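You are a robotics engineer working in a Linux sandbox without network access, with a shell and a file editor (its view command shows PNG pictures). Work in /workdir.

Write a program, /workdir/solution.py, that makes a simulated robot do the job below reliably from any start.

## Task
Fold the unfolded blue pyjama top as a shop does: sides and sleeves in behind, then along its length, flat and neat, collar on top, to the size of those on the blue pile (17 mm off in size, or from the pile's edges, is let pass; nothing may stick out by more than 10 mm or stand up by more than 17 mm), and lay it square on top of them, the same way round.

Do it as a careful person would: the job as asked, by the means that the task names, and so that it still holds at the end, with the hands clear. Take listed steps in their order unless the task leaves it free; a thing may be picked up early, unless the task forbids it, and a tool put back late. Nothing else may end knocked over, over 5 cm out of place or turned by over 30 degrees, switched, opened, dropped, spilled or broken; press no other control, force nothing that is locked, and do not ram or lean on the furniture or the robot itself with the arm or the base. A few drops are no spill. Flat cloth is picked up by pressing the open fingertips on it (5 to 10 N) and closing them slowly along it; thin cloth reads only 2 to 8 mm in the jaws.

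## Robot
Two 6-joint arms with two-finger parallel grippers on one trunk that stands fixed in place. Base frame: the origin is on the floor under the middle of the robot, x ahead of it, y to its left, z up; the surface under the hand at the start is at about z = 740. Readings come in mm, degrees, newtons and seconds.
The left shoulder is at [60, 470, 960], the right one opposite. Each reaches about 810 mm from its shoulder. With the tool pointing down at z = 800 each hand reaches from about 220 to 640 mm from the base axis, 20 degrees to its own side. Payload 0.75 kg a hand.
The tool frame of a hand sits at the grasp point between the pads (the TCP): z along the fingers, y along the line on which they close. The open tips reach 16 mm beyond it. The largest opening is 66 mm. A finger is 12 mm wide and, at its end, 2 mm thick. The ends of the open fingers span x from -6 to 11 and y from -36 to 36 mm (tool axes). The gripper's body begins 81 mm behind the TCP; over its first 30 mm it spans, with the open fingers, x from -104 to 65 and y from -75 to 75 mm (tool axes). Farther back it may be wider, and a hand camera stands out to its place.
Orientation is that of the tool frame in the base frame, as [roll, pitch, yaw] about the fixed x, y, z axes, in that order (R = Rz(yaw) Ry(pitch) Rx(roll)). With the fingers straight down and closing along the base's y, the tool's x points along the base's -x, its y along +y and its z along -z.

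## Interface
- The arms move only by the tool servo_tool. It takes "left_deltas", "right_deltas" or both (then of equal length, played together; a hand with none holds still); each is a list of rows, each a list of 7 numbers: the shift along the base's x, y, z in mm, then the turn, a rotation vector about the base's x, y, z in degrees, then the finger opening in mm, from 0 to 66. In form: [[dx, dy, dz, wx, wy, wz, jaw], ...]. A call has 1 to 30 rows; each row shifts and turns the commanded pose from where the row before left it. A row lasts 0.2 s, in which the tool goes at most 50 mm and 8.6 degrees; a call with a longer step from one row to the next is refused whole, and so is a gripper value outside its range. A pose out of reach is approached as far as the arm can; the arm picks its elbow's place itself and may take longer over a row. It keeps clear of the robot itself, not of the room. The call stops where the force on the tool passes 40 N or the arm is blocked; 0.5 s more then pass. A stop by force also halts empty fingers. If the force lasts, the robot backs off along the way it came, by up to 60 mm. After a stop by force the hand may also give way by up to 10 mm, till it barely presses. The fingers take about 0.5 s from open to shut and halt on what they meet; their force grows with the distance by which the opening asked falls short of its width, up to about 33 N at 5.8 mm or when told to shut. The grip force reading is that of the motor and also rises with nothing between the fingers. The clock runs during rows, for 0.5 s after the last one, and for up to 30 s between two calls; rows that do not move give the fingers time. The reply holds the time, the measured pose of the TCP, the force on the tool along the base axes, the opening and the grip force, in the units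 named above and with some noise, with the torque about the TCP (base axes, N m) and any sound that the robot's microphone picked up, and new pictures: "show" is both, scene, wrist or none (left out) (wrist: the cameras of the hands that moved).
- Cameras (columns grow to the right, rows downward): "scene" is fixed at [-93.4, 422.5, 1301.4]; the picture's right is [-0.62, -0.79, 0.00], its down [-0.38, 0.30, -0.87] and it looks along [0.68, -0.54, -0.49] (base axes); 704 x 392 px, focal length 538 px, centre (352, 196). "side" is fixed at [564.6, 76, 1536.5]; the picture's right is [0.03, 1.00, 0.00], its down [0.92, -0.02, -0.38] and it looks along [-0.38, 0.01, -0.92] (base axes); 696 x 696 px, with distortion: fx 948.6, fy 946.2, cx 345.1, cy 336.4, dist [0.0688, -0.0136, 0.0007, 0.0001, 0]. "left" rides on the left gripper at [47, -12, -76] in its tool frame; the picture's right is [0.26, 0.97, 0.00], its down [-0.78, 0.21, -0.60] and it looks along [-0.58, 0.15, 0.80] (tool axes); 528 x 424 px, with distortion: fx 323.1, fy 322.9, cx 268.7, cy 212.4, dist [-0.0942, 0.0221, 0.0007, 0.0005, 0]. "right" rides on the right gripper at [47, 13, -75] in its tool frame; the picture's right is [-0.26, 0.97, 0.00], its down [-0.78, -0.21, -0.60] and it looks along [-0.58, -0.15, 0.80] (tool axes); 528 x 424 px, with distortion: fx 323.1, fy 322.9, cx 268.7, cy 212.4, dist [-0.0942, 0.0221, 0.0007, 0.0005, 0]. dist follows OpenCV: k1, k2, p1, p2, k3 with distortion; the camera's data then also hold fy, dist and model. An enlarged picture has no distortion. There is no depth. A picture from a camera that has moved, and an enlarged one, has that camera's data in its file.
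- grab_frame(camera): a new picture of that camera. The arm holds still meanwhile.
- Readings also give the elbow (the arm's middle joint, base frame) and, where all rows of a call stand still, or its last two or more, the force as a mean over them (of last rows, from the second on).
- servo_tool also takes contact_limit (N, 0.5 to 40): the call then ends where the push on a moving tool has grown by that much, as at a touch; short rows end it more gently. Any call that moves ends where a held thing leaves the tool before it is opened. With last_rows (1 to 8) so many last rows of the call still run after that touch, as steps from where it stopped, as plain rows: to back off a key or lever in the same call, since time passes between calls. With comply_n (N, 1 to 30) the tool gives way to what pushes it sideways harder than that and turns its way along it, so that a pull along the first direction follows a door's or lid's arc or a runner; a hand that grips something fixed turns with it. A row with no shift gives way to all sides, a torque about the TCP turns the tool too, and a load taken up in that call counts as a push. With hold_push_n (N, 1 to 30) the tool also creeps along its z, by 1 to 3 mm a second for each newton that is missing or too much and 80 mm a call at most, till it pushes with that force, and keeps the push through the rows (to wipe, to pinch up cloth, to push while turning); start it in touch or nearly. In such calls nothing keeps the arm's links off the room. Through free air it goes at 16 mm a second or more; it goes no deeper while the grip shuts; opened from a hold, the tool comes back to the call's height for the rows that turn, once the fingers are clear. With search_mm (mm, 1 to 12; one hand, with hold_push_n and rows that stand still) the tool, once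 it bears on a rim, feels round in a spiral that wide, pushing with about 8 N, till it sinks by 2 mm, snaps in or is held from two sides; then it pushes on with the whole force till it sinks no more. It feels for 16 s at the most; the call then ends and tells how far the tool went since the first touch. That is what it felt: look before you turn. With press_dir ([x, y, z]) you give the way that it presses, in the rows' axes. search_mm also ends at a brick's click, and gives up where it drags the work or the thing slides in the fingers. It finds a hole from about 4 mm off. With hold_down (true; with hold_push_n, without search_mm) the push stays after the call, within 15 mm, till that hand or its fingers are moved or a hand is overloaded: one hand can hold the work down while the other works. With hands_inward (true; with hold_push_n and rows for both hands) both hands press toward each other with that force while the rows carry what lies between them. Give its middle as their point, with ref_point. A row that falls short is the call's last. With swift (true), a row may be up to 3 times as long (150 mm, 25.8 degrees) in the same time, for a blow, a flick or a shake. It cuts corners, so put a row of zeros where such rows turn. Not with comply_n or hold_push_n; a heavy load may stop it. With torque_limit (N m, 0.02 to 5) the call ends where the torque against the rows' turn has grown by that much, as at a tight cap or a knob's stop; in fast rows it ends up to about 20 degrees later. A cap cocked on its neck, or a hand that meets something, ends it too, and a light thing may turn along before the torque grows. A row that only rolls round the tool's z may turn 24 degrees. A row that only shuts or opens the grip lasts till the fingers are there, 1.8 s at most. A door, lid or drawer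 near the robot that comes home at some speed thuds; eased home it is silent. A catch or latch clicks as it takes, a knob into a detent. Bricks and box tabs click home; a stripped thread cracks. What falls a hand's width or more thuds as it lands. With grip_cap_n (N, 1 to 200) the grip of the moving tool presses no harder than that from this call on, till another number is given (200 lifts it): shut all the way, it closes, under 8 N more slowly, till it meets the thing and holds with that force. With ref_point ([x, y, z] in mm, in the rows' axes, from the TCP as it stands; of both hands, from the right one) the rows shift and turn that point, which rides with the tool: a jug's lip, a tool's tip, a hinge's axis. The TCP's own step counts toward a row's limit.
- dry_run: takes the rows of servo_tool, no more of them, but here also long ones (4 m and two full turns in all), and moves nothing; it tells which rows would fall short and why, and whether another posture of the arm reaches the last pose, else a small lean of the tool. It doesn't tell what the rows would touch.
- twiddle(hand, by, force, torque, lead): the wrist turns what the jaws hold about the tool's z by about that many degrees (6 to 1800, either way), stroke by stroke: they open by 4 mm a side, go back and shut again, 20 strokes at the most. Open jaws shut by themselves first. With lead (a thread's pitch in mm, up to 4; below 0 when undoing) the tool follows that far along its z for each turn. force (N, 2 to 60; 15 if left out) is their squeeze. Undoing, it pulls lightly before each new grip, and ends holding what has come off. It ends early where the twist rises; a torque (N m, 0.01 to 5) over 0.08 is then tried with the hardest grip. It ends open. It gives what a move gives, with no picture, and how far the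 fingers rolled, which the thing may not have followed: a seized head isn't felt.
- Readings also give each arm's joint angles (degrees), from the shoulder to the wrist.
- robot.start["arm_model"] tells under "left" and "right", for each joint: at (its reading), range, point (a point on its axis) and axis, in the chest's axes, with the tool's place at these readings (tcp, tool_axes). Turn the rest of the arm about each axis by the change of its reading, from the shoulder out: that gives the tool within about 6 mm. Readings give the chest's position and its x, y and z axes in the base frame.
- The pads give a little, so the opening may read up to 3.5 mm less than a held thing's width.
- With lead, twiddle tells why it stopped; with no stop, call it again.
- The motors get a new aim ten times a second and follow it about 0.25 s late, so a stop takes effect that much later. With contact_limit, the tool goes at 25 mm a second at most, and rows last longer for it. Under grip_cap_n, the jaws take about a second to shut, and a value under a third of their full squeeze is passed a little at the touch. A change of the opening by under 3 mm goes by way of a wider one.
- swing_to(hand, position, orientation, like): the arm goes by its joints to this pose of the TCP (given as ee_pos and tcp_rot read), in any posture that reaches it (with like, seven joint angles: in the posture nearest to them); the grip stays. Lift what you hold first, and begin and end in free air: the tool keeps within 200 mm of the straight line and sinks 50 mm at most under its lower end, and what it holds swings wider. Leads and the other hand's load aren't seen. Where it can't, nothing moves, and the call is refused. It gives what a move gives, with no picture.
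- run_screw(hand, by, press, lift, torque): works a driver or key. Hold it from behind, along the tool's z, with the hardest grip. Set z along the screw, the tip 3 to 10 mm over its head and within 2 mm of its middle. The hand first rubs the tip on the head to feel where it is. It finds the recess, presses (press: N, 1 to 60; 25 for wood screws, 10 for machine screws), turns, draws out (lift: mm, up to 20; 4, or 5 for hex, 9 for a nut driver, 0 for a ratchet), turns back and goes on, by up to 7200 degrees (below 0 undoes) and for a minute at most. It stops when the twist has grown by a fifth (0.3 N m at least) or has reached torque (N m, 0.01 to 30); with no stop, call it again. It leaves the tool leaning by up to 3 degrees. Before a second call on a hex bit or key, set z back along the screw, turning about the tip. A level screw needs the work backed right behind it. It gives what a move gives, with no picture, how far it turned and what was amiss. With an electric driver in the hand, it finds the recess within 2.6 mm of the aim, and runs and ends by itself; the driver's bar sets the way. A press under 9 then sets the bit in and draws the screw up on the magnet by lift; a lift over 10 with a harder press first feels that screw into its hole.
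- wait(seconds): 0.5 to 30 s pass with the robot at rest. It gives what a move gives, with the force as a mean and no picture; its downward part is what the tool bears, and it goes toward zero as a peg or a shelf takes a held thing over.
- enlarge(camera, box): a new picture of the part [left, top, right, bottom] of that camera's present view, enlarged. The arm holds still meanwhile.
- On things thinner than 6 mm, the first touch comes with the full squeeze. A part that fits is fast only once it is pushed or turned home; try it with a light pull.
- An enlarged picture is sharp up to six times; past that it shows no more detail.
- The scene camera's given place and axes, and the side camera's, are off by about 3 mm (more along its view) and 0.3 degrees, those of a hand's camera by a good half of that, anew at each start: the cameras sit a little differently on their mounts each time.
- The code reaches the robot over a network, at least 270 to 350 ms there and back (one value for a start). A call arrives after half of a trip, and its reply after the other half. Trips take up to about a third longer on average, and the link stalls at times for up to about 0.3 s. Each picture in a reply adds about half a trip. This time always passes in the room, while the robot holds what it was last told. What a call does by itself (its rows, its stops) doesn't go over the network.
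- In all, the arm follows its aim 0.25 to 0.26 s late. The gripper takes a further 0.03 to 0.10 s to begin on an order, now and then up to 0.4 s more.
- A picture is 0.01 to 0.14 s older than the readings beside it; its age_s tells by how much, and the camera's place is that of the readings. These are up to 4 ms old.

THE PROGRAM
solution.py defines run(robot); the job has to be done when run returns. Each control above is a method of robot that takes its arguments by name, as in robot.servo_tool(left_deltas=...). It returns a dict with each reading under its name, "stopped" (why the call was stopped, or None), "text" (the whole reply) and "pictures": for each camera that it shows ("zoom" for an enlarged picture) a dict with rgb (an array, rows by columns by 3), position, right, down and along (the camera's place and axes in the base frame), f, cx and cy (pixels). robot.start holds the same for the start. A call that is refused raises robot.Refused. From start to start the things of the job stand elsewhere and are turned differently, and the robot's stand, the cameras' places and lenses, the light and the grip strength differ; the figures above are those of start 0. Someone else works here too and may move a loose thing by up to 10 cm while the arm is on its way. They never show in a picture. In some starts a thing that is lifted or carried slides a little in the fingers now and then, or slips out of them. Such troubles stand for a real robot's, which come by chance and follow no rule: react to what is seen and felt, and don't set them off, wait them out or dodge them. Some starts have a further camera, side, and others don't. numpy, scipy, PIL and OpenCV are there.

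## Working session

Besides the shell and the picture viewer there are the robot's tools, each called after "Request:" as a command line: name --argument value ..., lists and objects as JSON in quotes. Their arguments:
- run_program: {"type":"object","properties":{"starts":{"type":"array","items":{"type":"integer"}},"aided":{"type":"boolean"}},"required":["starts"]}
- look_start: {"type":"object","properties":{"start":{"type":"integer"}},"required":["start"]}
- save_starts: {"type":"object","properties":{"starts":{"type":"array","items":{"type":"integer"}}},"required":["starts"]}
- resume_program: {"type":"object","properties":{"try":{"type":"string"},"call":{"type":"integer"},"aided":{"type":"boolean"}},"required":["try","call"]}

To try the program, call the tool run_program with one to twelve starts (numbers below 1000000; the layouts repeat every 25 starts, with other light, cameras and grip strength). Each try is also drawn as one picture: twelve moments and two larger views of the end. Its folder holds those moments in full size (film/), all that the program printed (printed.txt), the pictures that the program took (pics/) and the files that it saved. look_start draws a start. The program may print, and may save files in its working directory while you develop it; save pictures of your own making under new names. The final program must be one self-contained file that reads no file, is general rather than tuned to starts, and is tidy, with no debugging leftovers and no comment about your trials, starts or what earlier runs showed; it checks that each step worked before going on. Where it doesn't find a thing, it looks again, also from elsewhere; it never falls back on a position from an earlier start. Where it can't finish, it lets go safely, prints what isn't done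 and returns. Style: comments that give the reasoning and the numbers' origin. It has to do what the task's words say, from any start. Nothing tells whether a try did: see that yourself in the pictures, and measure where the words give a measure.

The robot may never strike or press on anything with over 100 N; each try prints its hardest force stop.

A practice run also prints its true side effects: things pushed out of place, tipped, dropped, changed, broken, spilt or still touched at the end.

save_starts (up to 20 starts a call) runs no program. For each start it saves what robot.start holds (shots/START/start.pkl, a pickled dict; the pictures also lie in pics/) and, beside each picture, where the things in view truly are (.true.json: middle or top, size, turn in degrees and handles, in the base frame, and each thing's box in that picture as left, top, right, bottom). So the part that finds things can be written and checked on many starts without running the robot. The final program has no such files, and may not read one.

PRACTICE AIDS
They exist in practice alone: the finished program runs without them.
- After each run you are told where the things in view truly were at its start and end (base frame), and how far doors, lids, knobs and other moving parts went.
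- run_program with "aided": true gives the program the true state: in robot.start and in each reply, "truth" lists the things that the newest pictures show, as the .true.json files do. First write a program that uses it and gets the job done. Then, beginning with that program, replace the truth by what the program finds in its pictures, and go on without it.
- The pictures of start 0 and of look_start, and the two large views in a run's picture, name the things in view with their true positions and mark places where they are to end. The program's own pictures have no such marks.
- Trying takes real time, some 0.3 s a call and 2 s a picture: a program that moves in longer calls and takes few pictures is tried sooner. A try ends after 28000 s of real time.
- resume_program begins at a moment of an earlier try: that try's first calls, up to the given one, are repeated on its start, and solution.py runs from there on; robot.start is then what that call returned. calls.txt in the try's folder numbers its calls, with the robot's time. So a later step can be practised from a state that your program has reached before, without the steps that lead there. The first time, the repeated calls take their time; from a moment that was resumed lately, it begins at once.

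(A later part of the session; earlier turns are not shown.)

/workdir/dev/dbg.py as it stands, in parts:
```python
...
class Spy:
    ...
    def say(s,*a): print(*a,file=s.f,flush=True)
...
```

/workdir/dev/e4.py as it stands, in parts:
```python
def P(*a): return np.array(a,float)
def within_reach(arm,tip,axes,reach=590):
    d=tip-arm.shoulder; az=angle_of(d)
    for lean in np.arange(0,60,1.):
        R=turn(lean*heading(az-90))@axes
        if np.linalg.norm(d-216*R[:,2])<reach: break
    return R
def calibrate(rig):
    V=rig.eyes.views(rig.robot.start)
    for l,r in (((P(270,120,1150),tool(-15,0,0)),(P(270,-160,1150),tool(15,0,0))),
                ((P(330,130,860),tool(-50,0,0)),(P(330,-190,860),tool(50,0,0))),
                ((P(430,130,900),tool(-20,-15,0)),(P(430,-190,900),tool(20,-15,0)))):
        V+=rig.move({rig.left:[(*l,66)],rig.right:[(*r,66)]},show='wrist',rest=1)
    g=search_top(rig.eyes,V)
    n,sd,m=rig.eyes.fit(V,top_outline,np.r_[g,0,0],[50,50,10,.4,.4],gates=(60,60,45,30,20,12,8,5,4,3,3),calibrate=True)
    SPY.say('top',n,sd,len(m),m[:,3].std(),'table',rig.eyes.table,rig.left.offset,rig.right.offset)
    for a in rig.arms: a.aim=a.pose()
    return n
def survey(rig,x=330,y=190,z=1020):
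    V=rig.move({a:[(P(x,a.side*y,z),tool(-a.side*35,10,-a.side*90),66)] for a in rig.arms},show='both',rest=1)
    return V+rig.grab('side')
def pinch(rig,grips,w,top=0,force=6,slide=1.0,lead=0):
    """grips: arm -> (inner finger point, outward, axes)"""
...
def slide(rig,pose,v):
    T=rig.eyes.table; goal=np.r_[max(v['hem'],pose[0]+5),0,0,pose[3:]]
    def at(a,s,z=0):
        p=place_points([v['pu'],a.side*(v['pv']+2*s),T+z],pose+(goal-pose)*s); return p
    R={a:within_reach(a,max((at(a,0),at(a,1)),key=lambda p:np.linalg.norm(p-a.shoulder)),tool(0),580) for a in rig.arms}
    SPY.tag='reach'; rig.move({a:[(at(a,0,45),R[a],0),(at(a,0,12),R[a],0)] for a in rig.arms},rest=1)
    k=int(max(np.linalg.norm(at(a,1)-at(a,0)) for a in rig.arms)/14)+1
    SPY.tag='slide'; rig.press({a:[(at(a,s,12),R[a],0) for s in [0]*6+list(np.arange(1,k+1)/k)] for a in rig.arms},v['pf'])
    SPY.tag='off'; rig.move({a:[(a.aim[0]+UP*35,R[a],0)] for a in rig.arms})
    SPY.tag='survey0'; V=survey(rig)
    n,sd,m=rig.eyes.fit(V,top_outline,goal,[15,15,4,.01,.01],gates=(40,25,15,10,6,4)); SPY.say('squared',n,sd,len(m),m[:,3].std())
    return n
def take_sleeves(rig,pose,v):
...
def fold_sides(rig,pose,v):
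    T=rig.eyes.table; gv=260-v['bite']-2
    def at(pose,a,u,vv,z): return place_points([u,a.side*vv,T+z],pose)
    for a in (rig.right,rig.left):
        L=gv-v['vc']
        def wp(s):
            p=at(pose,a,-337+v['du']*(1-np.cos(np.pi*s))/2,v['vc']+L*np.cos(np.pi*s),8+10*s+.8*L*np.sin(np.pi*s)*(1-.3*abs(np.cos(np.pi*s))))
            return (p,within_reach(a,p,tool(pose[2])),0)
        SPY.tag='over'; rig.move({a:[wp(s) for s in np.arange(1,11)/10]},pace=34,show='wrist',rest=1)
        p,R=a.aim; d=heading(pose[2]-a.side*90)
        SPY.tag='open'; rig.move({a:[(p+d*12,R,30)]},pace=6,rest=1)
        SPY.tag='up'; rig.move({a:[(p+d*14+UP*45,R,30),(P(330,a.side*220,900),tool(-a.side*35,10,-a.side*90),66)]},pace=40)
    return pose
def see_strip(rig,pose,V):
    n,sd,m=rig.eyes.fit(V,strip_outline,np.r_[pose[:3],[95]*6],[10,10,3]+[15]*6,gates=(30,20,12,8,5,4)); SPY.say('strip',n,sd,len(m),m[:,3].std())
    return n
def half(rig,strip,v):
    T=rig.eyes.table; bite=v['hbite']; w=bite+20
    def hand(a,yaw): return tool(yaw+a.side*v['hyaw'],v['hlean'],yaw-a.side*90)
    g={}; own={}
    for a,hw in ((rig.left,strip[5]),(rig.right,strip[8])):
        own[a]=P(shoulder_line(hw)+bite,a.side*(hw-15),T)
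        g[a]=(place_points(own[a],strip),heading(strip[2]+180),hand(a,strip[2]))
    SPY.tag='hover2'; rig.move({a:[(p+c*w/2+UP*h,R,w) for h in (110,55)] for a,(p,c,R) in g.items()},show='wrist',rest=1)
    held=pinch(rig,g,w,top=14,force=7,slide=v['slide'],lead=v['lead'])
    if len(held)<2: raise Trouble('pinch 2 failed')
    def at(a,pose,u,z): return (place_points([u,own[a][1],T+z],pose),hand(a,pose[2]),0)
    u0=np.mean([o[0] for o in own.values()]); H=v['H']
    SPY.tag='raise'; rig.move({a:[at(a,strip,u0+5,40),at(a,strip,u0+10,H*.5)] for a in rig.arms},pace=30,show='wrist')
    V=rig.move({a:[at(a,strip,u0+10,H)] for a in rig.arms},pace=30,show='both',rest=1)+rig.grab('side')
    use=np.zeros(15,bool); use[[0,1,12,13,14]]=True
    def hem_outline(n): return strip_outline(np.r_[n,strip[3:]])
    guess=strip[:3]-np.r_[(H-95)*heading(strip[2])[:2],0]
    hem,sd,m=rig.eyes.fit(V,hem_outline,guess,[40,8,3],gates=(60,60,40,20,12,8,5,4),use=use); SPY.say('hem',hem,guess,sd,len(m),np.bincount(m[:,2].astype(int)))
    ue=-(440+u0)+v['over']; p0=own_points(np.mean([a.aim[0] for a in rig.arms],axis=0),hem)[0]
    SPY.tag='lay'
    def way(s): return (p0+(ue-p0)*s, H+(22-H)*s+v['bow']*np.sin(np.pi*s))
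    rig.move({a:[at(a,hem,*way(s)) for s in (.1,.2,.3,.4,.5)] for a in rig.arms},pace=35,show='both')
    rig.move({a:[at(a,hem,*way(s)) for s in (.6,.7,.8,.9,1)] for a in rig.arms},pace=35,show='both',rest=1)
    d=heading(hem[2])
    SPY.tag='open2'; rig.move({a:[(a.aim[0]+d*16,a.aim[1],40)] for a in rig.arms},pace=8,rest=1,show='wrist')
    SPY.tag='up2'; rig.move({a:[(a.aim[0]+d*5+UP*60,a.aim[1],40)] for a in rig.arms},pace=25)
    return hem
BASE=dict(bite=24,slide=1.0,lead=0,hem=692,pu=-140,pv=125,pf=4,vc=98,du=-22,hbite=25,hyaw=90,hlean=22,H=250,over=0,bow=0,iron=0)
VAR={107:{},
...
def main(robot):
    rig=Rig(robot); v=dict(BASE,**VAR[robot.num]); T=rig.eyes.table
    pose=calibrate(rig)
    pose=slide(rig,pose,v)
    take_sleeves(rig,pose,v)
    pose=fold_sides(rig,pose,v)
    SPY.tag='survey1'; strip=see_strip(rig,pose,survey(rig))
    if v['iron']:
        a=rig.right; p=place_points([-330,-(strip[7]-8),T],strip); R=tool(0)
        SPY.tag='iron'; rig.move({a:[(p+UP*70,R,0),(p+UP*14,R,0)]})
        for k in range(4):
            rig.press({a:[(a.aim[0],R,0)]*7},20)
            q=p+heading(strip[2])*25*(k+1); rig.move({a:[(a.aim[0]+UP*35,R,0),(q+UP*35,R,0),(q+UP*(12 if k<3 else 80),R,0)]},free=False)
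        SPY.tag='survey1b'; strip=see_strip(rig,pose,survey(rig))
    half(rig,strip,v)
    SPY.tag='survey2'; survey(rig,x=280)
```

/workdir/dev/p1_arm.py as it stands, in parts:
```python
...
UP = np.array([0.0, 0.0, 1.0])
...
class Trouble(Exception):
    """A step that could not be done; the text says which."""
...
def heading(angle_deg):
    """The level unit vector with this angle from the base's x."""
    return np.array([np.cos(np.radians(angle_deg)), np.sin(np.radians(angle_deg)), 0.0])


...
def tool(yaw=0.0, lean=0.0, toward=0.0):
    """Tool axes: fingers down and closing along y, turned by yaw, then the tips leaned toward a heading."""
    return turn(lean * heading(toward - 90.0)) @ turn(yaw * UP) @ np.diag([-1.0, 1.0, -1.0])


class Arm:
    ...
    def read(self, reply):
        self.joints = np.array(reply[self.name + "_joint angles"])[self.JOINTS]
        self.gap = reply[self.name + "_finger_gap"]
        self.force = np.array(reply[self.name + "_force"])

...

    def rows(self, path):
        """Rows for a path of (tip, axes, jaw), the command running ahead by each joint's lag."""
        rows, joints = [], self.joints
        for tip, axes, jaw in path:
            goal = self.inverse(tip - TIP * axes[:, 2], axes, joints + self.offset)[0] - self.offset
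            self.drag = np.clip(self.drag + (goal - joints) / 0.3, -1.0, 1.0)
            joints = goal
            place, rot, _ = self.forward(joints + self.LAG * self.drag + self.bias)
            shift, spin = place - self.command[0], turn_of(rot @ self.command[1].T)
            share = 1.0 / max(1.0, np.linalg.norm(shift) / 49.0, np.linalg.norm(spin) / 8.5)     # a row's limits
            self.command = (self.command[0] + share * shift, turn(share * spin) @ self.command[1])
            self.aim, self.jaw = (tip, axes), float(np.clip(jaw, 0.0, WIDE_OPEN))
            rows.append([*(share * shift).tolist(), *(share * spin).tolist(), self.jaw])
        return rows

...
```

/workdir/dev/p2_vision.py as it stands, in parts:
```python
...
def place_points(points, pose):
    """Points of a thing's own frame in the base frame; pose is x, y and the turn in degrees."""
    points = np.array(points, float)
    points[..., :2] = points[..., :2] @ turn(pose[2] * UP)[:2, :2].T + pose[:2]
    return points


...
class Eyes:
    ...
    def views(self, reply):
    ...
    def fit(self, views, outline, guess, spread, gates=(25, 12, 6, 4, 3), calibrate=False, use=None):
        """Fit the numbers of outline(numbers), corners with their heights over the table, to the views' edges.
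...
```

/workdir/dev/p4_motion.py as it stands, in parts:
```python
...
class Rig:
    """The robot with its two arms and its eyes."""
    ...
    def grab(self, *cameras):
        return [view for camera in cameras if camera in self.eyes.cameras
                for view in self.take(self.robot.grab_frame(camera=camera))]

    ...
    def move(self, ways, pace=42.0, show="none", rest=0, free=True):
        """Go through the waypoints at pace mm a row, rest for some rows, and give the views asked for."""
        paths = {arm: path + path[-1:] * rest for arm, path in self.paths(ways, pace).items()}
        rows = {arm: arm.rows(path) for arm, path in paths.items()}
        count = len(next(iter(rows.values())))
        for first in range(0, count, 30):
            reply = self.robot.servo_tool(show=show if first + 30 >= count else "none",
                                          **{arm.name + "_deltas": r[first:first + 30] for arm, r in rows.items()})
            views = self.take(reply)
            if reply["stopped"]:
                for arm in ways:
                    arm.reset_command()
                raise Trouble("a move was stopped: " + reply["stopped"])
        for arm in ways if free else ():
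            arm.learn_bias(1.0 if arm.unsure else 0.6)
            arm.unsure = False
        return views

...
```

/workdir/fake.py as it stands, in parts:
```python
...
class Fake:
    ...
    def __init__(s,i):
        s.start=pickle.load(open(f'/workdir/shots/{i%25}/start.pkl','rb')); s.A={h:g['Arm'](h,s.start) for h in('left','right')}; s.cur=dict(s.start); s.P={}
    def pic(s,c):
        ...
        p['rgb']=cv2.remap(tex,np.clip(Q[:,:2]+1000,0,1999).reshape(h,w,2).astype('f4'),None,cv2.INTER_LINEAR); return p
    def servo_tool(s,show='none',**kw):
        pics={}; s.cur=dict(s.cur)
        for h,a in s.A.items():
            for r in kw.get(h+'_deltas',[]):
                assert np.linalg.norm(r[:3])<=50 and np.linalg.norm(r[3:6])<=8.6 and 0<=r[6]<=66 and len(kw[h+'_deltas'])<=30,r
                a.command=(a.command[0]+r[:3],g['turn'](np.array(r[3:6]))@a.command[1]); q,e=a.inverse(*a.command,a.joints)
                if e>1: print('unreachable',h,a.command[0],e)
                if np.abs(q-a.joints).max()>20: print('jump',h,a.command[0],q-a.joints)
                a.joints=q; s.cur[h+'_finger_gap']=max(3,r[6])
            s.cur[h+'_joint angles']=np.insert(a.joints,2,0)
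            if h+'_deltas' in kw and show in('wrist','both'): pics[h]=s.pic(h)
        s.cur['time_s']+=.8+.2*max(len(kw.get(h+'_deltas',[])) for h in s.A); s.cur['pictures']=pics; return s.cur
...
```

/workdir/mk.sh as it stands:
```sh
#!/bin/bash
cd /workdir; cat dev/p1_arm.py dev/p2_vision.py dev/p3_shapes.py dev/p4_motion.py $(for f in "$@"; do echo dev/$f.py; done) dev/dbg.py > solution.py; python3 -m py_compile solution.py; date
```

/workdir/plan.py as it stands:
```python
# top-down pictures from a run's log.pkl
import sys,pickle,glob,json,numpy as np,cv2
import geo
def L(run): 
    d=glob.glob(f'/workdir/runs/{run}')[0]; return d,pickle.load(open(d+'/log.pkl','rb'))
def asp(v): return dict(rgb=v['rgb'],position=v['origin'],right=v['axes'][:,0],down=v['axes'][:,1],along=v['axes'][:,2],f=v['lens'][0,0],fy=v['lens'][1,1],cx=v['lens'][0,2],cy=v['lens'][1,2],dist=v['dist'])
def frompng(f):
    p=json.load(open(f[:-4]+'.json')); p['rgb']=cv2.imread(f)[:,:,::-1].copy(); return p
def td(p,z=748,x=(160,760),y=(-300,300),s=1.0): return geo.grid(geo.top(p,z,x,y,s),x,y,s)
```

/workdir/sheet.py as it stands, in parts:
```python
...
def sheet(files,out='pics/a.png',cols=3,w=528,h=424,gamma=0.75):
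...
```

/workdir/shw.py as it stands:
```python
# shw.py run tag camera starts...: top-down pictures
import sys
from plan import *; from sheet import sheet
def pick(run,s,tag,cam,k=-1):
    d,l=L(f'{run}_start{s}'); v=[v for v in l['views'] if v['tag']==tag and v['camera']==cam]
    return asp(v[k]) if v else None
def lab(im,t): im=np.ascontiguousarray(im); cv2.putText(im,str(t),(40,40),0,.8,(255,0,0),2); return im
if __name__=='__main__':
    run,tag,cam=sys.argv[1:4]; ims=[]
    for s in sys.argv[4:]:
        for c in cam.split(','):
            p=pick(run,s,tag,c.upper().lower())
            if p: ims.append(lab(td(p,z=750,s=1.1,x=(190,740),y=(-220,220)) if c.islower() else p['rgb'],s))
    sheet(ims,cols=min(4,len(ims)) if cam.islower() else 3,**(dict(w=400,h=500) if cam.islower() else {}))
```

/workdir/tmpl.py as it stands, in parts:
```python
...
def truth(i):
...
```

View /workdir/pics/a.png

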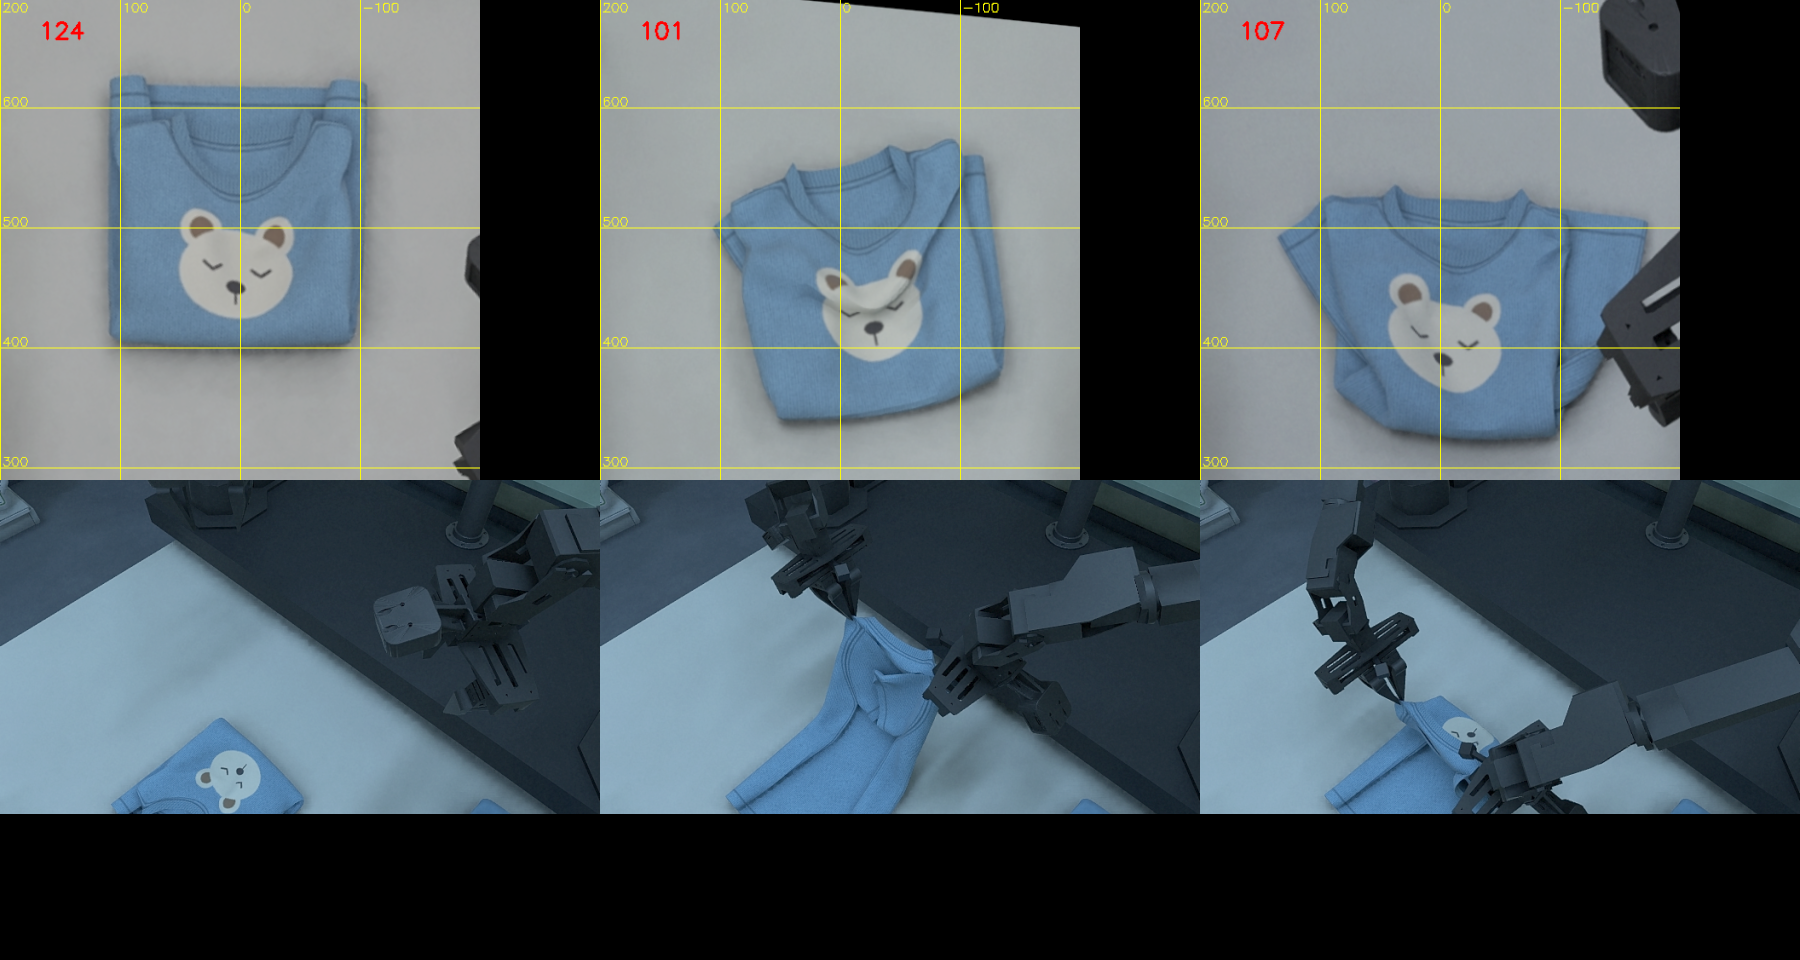

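```bash
cd /workdir && rm pics/a.png; ls runs/008_start107/film; python3 - <<'E'
from shw import *
ims=[pick('008',110,'survey1','right')['rgb'],pick('008',110,'survey1b','right')['rgb'],pick('008',107,'survey2','scene')['rgb'][100:,:500]]
ims+=[pick('008',118,'press','left')['rgb'],pick('008',118,'close','left')['rgb'],pick('008',118,'close','right')['rgb']]
ims+=[pick('008',124,'open2','left')['rgb'],pick('008',124,'raise','left')['rgb'],pick('008',114,'survey2','scene')['rgb']]
sheet(ims,cols=3,w=528,h=424)
E
grep -E "iron" runs/008_start110/log.txt | head -4| cut -c1-200; grep -E "pinch (down|press|close)" runs/008_start118/log.txt runs/008_start120/log.txt | cut -c1-135
```

```text
00_0s.png
01_5s.png
02_17s.png
03_23s.png
04_32s.png
05_40s.png
06_52s.png
07_58s.png
08_64s.png
09_67s.png
10_79s.png
11_80s.png
#21 52.1s rt410 main iron | r [363.8 -94.4 753.1] e=[-0.1 -2.4 -0.9] F=[0.2 0.7 0.6] gap=0.0
#22 54.4s rt504 main iron | r [366.5 -90.  741.4] e=[  2.6   1.9 -12.6] F=[-2.8 -4.5 20.6] gap=0.0
#23 55.9s rt562 main iron | r [ 379.8 -102.8  752.9] e=[ -9.1 -11.5   0.9] F=[-2.6 -2.8  1.5] gap=0.0
#24 58.2s rt634 main iron | r [385.6 -96.  740.9] e=[ -3.3  -4.8 -11.1] F=[-4.6 -4.8 20.3] gap=0.0
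runs/008_start118/log.txt:#10 22.6s rt75 pinch down | l [354.3 251.5 750. ] e=[ 2.  -0.9  2.2] F=[ 0.1 -1.5  5.2] gap=38.8 | r [ 357.6 
runs/008_start118/log.txt:#11 24.9s rt96 pinch press | l [354.5 251.1 746.2] e=[ 2.1 -1.3 -1.6] F=[ 0.2 -2.6  6.1] gap=38.4 | r [ 358.9
runs/008_start118/log.txt:#12 27.0s rt127 pinch close | l [352.3 237.  742.1] e=[ -2.2 -14.1  -4. ] F=[-1.5  4.6  7.1] gap=0.0 | r [ 35
runs/008_start120/log.txt:#10 22.7s rt74 pinch down | l [352.7 251.7 753.4] e=[ 2.4 -2.5  4.1] F=[-0.3 -2.9  8.1] gap=38.6 | r [ 355.8 
runs/008_start120/log.txt:#11 25.0s rt94 pinch press | l [351.3 252.7 749.3] e=[ 1.  -1.5  0. ] F=[ 0.8 -2.4  5.9] gap=38.6 | r [ 357.3
runs/008_start120/log.txt:#12 27.0s rt122 pinch close | l [345.5 240.7 740.6] e=[ -5.8 -12.1  -8.7] F=[-2.2  2.8  0.7] gap=0.0 | r [ 35
```

View /workdir/pics/a.png

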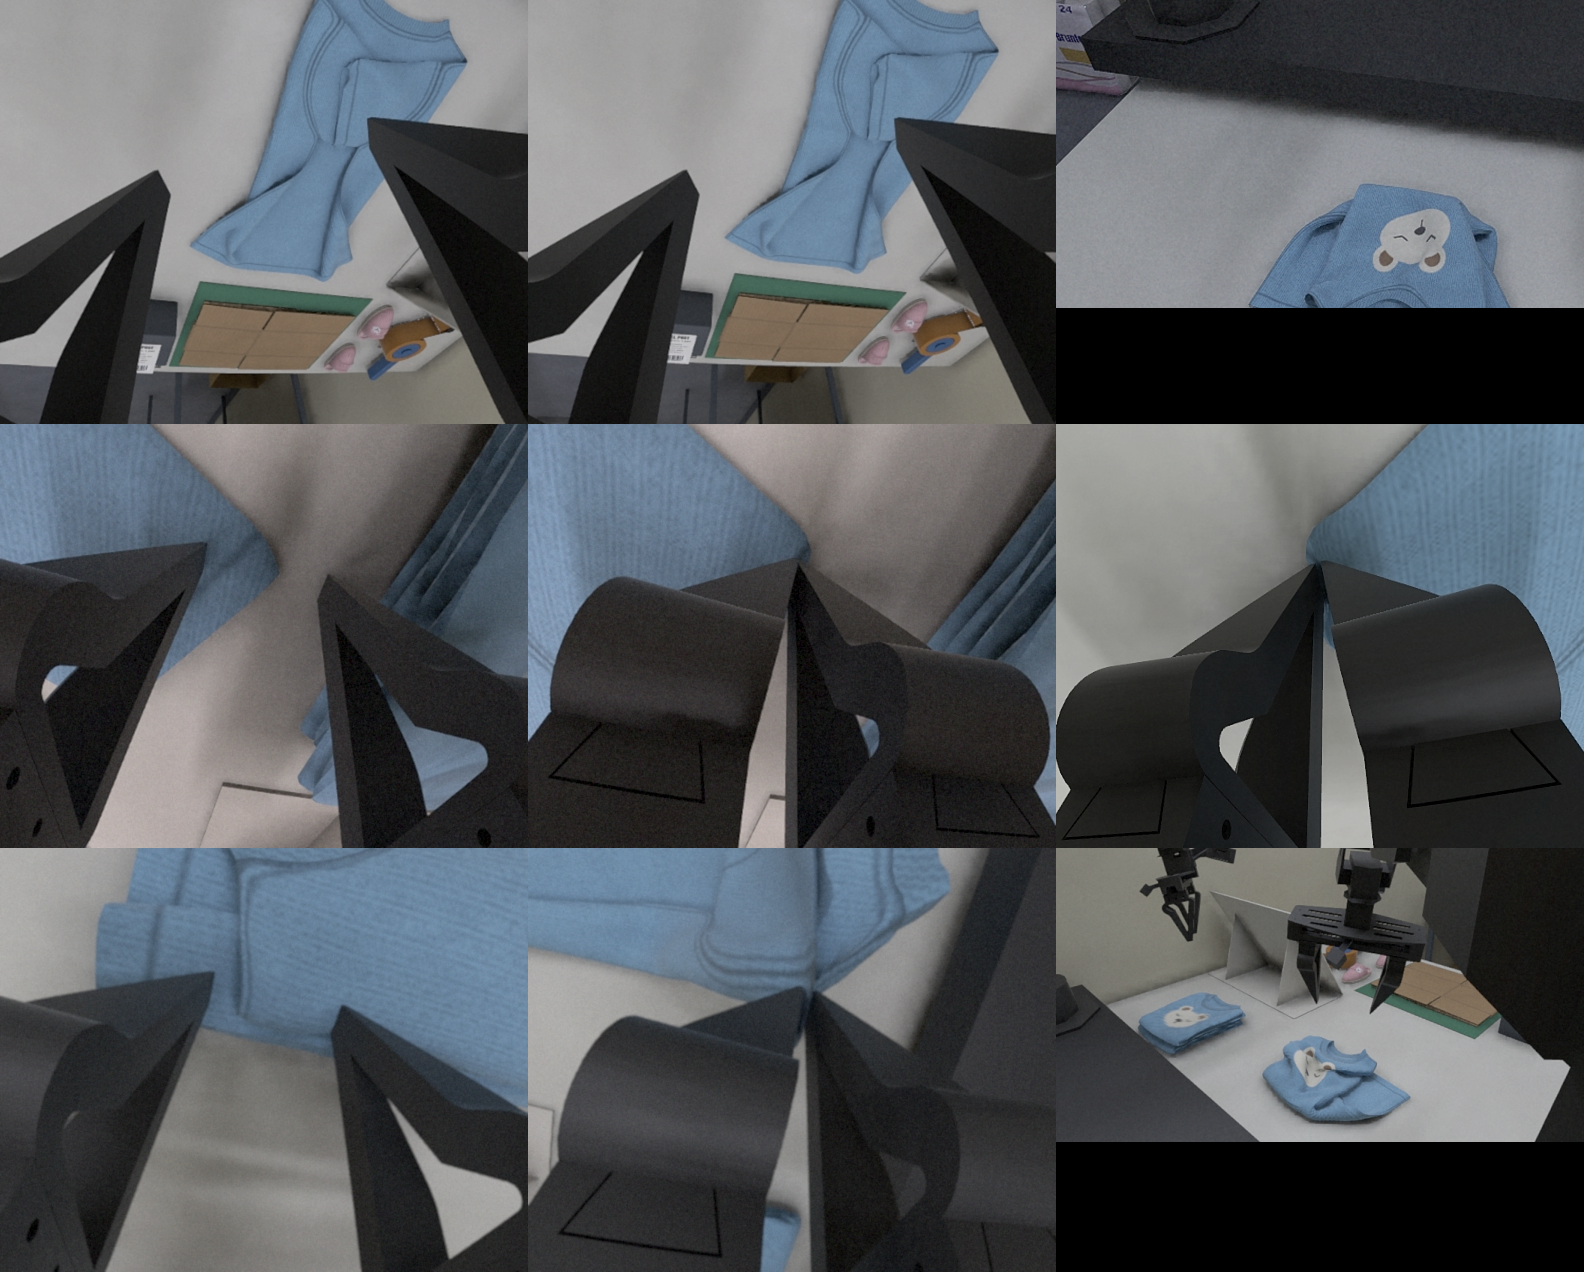

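```bash
cd /workdir && python3 - <<'E'
s=open('dev/p1_arm.py').read()
s=s.replace("def rows(self, path):","def rows(self, path, stride=1.0):").replace("share = 1.0 / max(1.0, np.linalg.norm(shift) / 49.0, np.linalg.norm(spin) / 8.5)     # a row's limits","share = stride / max(stride, np.linalg.norm(shift) / 49.5, np.linalg.norm(spin) / 8.5)    # a row's limits")
open('dev/p1_arm.py','w').write(s)
s=open('dev/p4_motion.py').read()
s=s.replace("""        paths = {arm: path + path[-1:] * rest for arm, path in self.paths(ways, pace).items()}
        rows = {arm: arm.rows(path) for arm, path in paths.items()}
""","""        swift = pace > 50.0
        paths = {arm: path + path[-1:] * rest for arm, path in self.paths(ways, pace).items()}
        rows = {arm: arm.rows(path, 3.0 if swift else 1.0) for arm, path in paths.items()}
""").replace("""else "none",
""","""else "none", swift=swift,
""")
open('dev/p4_motion.py','w').write(s)
s=open('dev/p3_shapes.py').read()
s+='''

def packet_outline(numbers, base=0.0):
    """A folded top, its collar toward +x: x, y and turn of its middle, length and width."""
    half, side = numbers[3] / 2, numbers[4] / 2
    return place_points([(half, side, base + 10), (-half, side, base + 16), (-half, -side, base + 16),
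                         (half, -side, base + 10)], numbers)
'''
open('dev/p3_shapes.py','w').write(s)
s=open('fake.py').read()
s=s.replace("def servo_tool(s,show='none',**kw):","def servo_tool(s,show='none',swift=False,**kw):").replace("<=50 and np.linalg.norm(r[3:6])<=8.6","<=50*(1+2*swift) and np.linalg.norm(r[3:6])<=8.6*(1+2*swift)").replace(">20: print",">(30 if not swift else 60): print")
s=s.replace("s.cur=dict(s.start); s.P={}","s.cur=dict(s.start); s.P={}; sys.path.insert(0,'/workdir'); o=os.getcwd(); os.chdir('/workdir'); from tmpl import truth; s.start['truth']=truth(i%25)[1]; os.chdir(o)")
open('fake.py','w').write(s)

s=open('dev/e4.py').read()
s=s.replace("goal=np.r_[max(v['hem'],pose[0]+5),0,0,pose[3:]]","goal=np.r_[max(v['hem'],pose[0]+5),v['y'],0,pose[3:]]")
a=s.index("        def wp(s):"); b=s.index("        p,R=a.aim; d=heading")
s=s[:a]+'''        def wp(s):
            du=np.interp(s,[0,.2,.5,.8,1],[0,.3*v['bulge'],v['bulge'],v['bulge'],0])+np.interp(s,[.8,1],[0,v['du']])
            p=at(pose,a,-337+du,v['vc']+L*np.cos(np.pi*s),8+10*s+v['peak']*L*np.sin(np.pi*s)*(1-.3*abs(np.cos(np.pi*s))))
            return (p,within_reach(a,p,tool(pose[2])),0)
        SPY.tag='over'; rig.move({a:[wp(s) for s in np.arange(1,9)/10]},pace=40,show='wrist')
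        SPY.tag='over2'; rig.move({a:[wp(s) for s in (.9,1)]},pace=20,rest=1)
'''+s[b:]
a=s.index("    SPY.tag='raise'; rig.move"); b=s.index("    use=np.zeros(15,bool)")
s=s[:a]+'''    SPY.tag='raise'; V=rig.move({a:[at(a,strip,u0+5,40),at(a,strip,u0+10,H)] for a in rig.arms},pace=35,show='both',rest=1)+rig.grab('side')
'''+s[b:]
a=s.index("    ue=-(440+u0)"); b=s.index("    d=heading(hem[2])")
s=s[:a]+'''    ue=-(451+u0)-8; uc=-225; H2=v['H2']
    SPY.tag='stand'; rig.move({a:[at(a,hem,uc+v['x2'],H2)] for a in rig.arms},pace=35,show='both')
    def way(s):
        t=s*np.pi/2; r=1+v['bow']*np.sin(2*t)
        return (uc+v['x2']+(ue-4-uc-v['x2'])*np.sin(t)*r, 45+(H2-45)*np.cos(t)*r)
    n=v['n']; ss=np.arange(1,n+1)/n
    SPY.tag='flip'; rig.move({a:[at(a,hem,*way(s)) for s in ss] for a in rig.arms},pace=150 if n<6 else 48,show='both',free=False)
    SPY.tag='lay'; rig.move({a:[at(a,hem,ue,22)] for a in rig.arms},pace=15,show='wrist',rest=1)
'''+s[b:]
a=s.index("BASE=dict")
s=s[:a]+'''def pile_views(rig,pile,tag):
    a=rig.left; SPY.tag=tag; V=[]
    for p,R in ((place_points([-10,-20,1120],pile),tool(pile[2],-17,pile[2])),(place_points([-20,-70,930],pile),tool(pile[2]+70)),(place_points([-50,-10,930],pile),tool(pile[2]))):
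        V+=rig.move({a:[(p,R,66)]},show='wrist',rest=1)
    return V
def carry(rig,pk,pile,v):
    a=rig.left; T=rig.eyes.table; bite=v['cbite']; w=min(bite+18,66); gv=pk[4]/2-bite
    p=place_points([v['cu'],gv,T],pk); c=heading(pk[2]+90); R=tool(pk[2],v['clean'],pk[2]-90)
    SPY.tag='hover3'; rig.move({a:[(p+c*w/2+UP*h,R,w) for h in (110,60)],rig.right:[(P(280,-300,1000),tool(35),66)]},show='wrist',rest=1)
    if not pinch(rig,{a:(p,c,R)},w,top=24,force=8): raise Trouble('pinch 3 failed')
    def at(pose,vv,z,lean=v['clean']): return (place_points([v['cu'],vv,T+z],pose),tool(pose[2],lean,pose[2]-90),0)
    H=v['cH']; span=pk[4]-bite
    SPY.tag='hang'; rig.move({a:[at(pk,gv,40),at(pk,gv,H)]},pace=30,show='both'); rig.grab('side')
    v1=-95+np.sqrt(max(span**2-(H-42)**2,0))*.0-(20 if H>190 else 60)
    SPY.tag='bring'; rig.move({a:[at(pile,v1,H)]},pace=40,show='both')
    ge=gv
    SPY.tag='lay3'; rig.move({a:[at(pile,v1+(ge-v1)*s,62+(H-62)*z) for s,z in (((.15,.85),(.5,.6),(.8,.3),(.95,.05),(1,0)) if H>190 else ((.5,1),(.75,.6),(.92,.1),(1,0)))]},pace=25,show='both',rest=1)
    d=heading(pile[2]+90)
    SPY.tag='open3'; rig.move({a:[(a.aim[0]+d*24,a.aim[1],56)]},pace=8,rest=1,show='wrist')
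    SPY.tag='up3'; rig.move({a:[(a.aim[0]+d*5+UP*70,a.aim[1],56)]},pace=25)
BASE=dict(bite=26,slide=1.0,lead=0,hem=690,pu=-170,pv=125,pf=4,vc=89,du=-12,bulge=25,peak=.7,hbite=25,hyaw=90,hlean=22,H=200,H2=195,x2=-15,bow=0,n=2,
  cbite=35,clean=10,cu=0,cH=130)
VAR={107:dict(bulge=0),
 118:dict(cH=215,n=3),
 124:dict(bulge=45,H2=210,clean=20),
 101:dict(peak=.45,H2=180,cH=215,cbite=45),
 110:dict(bulge=45,peak=.45,n=3,H2=210,cbite=45),
 114:dict(peak=.95,n=7,H2=205,clean=0),
 100:dict(bulge=0,peak=.45,x2=-40,H2=195,cH=170,clean=20),
 120:dict(du=-20,x2=10,cH=215,clean=20,cbite=28),
 102:dict(bulge=45,du=-20,peak=.6,n=3,H2=180,cH=100),
 123:dict(bulge=65,peak=.6,n=4,cH=170,cbite=45,clean=20),
}
def main(robot):
    rig=Rig(robot); v=dict(BASE,**VAR[robot.num])
    t=max([t for t in robot.start['truth'] if t['name'].startswith('folded')],key=lambda t:t['centre'][2]); pile=P(*t['centre'][:2],t['yaw']+90)
    pile_views(rig,pile,'pile0')
    pose=calibrate(rig)
    v['y']=min(0,pile[1]-95/np.cos(np.radians(pile[2]))+np.tan(np.radians(pile[2]))*(353-pile[0])-303)
    pose=slide(rig,pose,v)
    take_sleeves(rig,pose,v)
    pose=fold_sides(rig,pose,v)
    SPY.tag='survey1'; strip=see_strip(rig,pose,survey(rig))
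    hem=half(rig,strip,v)
    SPY.tag='survey2'; V=survey(rig,x=380)
    pk,sd,m=rig.eyes.fit(V,packet_outline,np.r_[place_points([-105,0],hem),hem[2],220,190],[25,10,4,15,15],gates=(40,30,20,12,8,5)); SPY.say('packet',pk,sd,len(m))
    carry(rig,pk,pile,v)
    pile_views(rig,pile,'pile1'); rig.grab('scene','side')
'''
s=s.replace("    V=rig.eyes.views(rig.robot.start)\n","    V=rig.V0\n").replace("    rig=Rig(robot); v=dict","    rig=Rig(robot); rig.V0=rig.eyes.views(robot.start); v=dict")
open('dev/e5.py','w').write(s)
E
./mk.sh e5 && for s in 124 100 102 123; do python3 fake.py $s; tail -1 /tmp/fake_start$s/log.txt | cut -c1-150; done
```

```text
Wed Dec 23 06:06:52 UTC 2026
unreachable left [235.4  -2.9 916. ] 1.3042149677587154
unreachable left [236.3  -0.9 948.8] 2.1951415103487286
unreachable left [237.2   1.2 981.4] 2.9341914590564526
unreachable left [237.2   1.2 981.4] 2.9341914590565112
#51 108.0s rt4 pile_views pile1 | l [284.8 382.9 939. ] e=[-1.7  2.3  9. ] F=[-0.6  0.5  0.7] gap=66.0
#51 105.6s rt4 pile_views pile1 | l [310.6 462.2 938.8] e=[-1.7  2.3  8.8] F=[0.6 0.1 0.2] gap=66.0
#51 106.0s rt4 pile_views pile1 | l [279.7 421.4 935. ] e=[-2.8  3.3  5. ] F=[-0.2  0.8 -0.4] gap=66.0
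#51 107.0s rt4 pile_views pile1 | l [304.5 337.5 939.6] e=[-1.   1.1  9.6] F=[ 0.3 -0.3  0.2] gap=66.0
```

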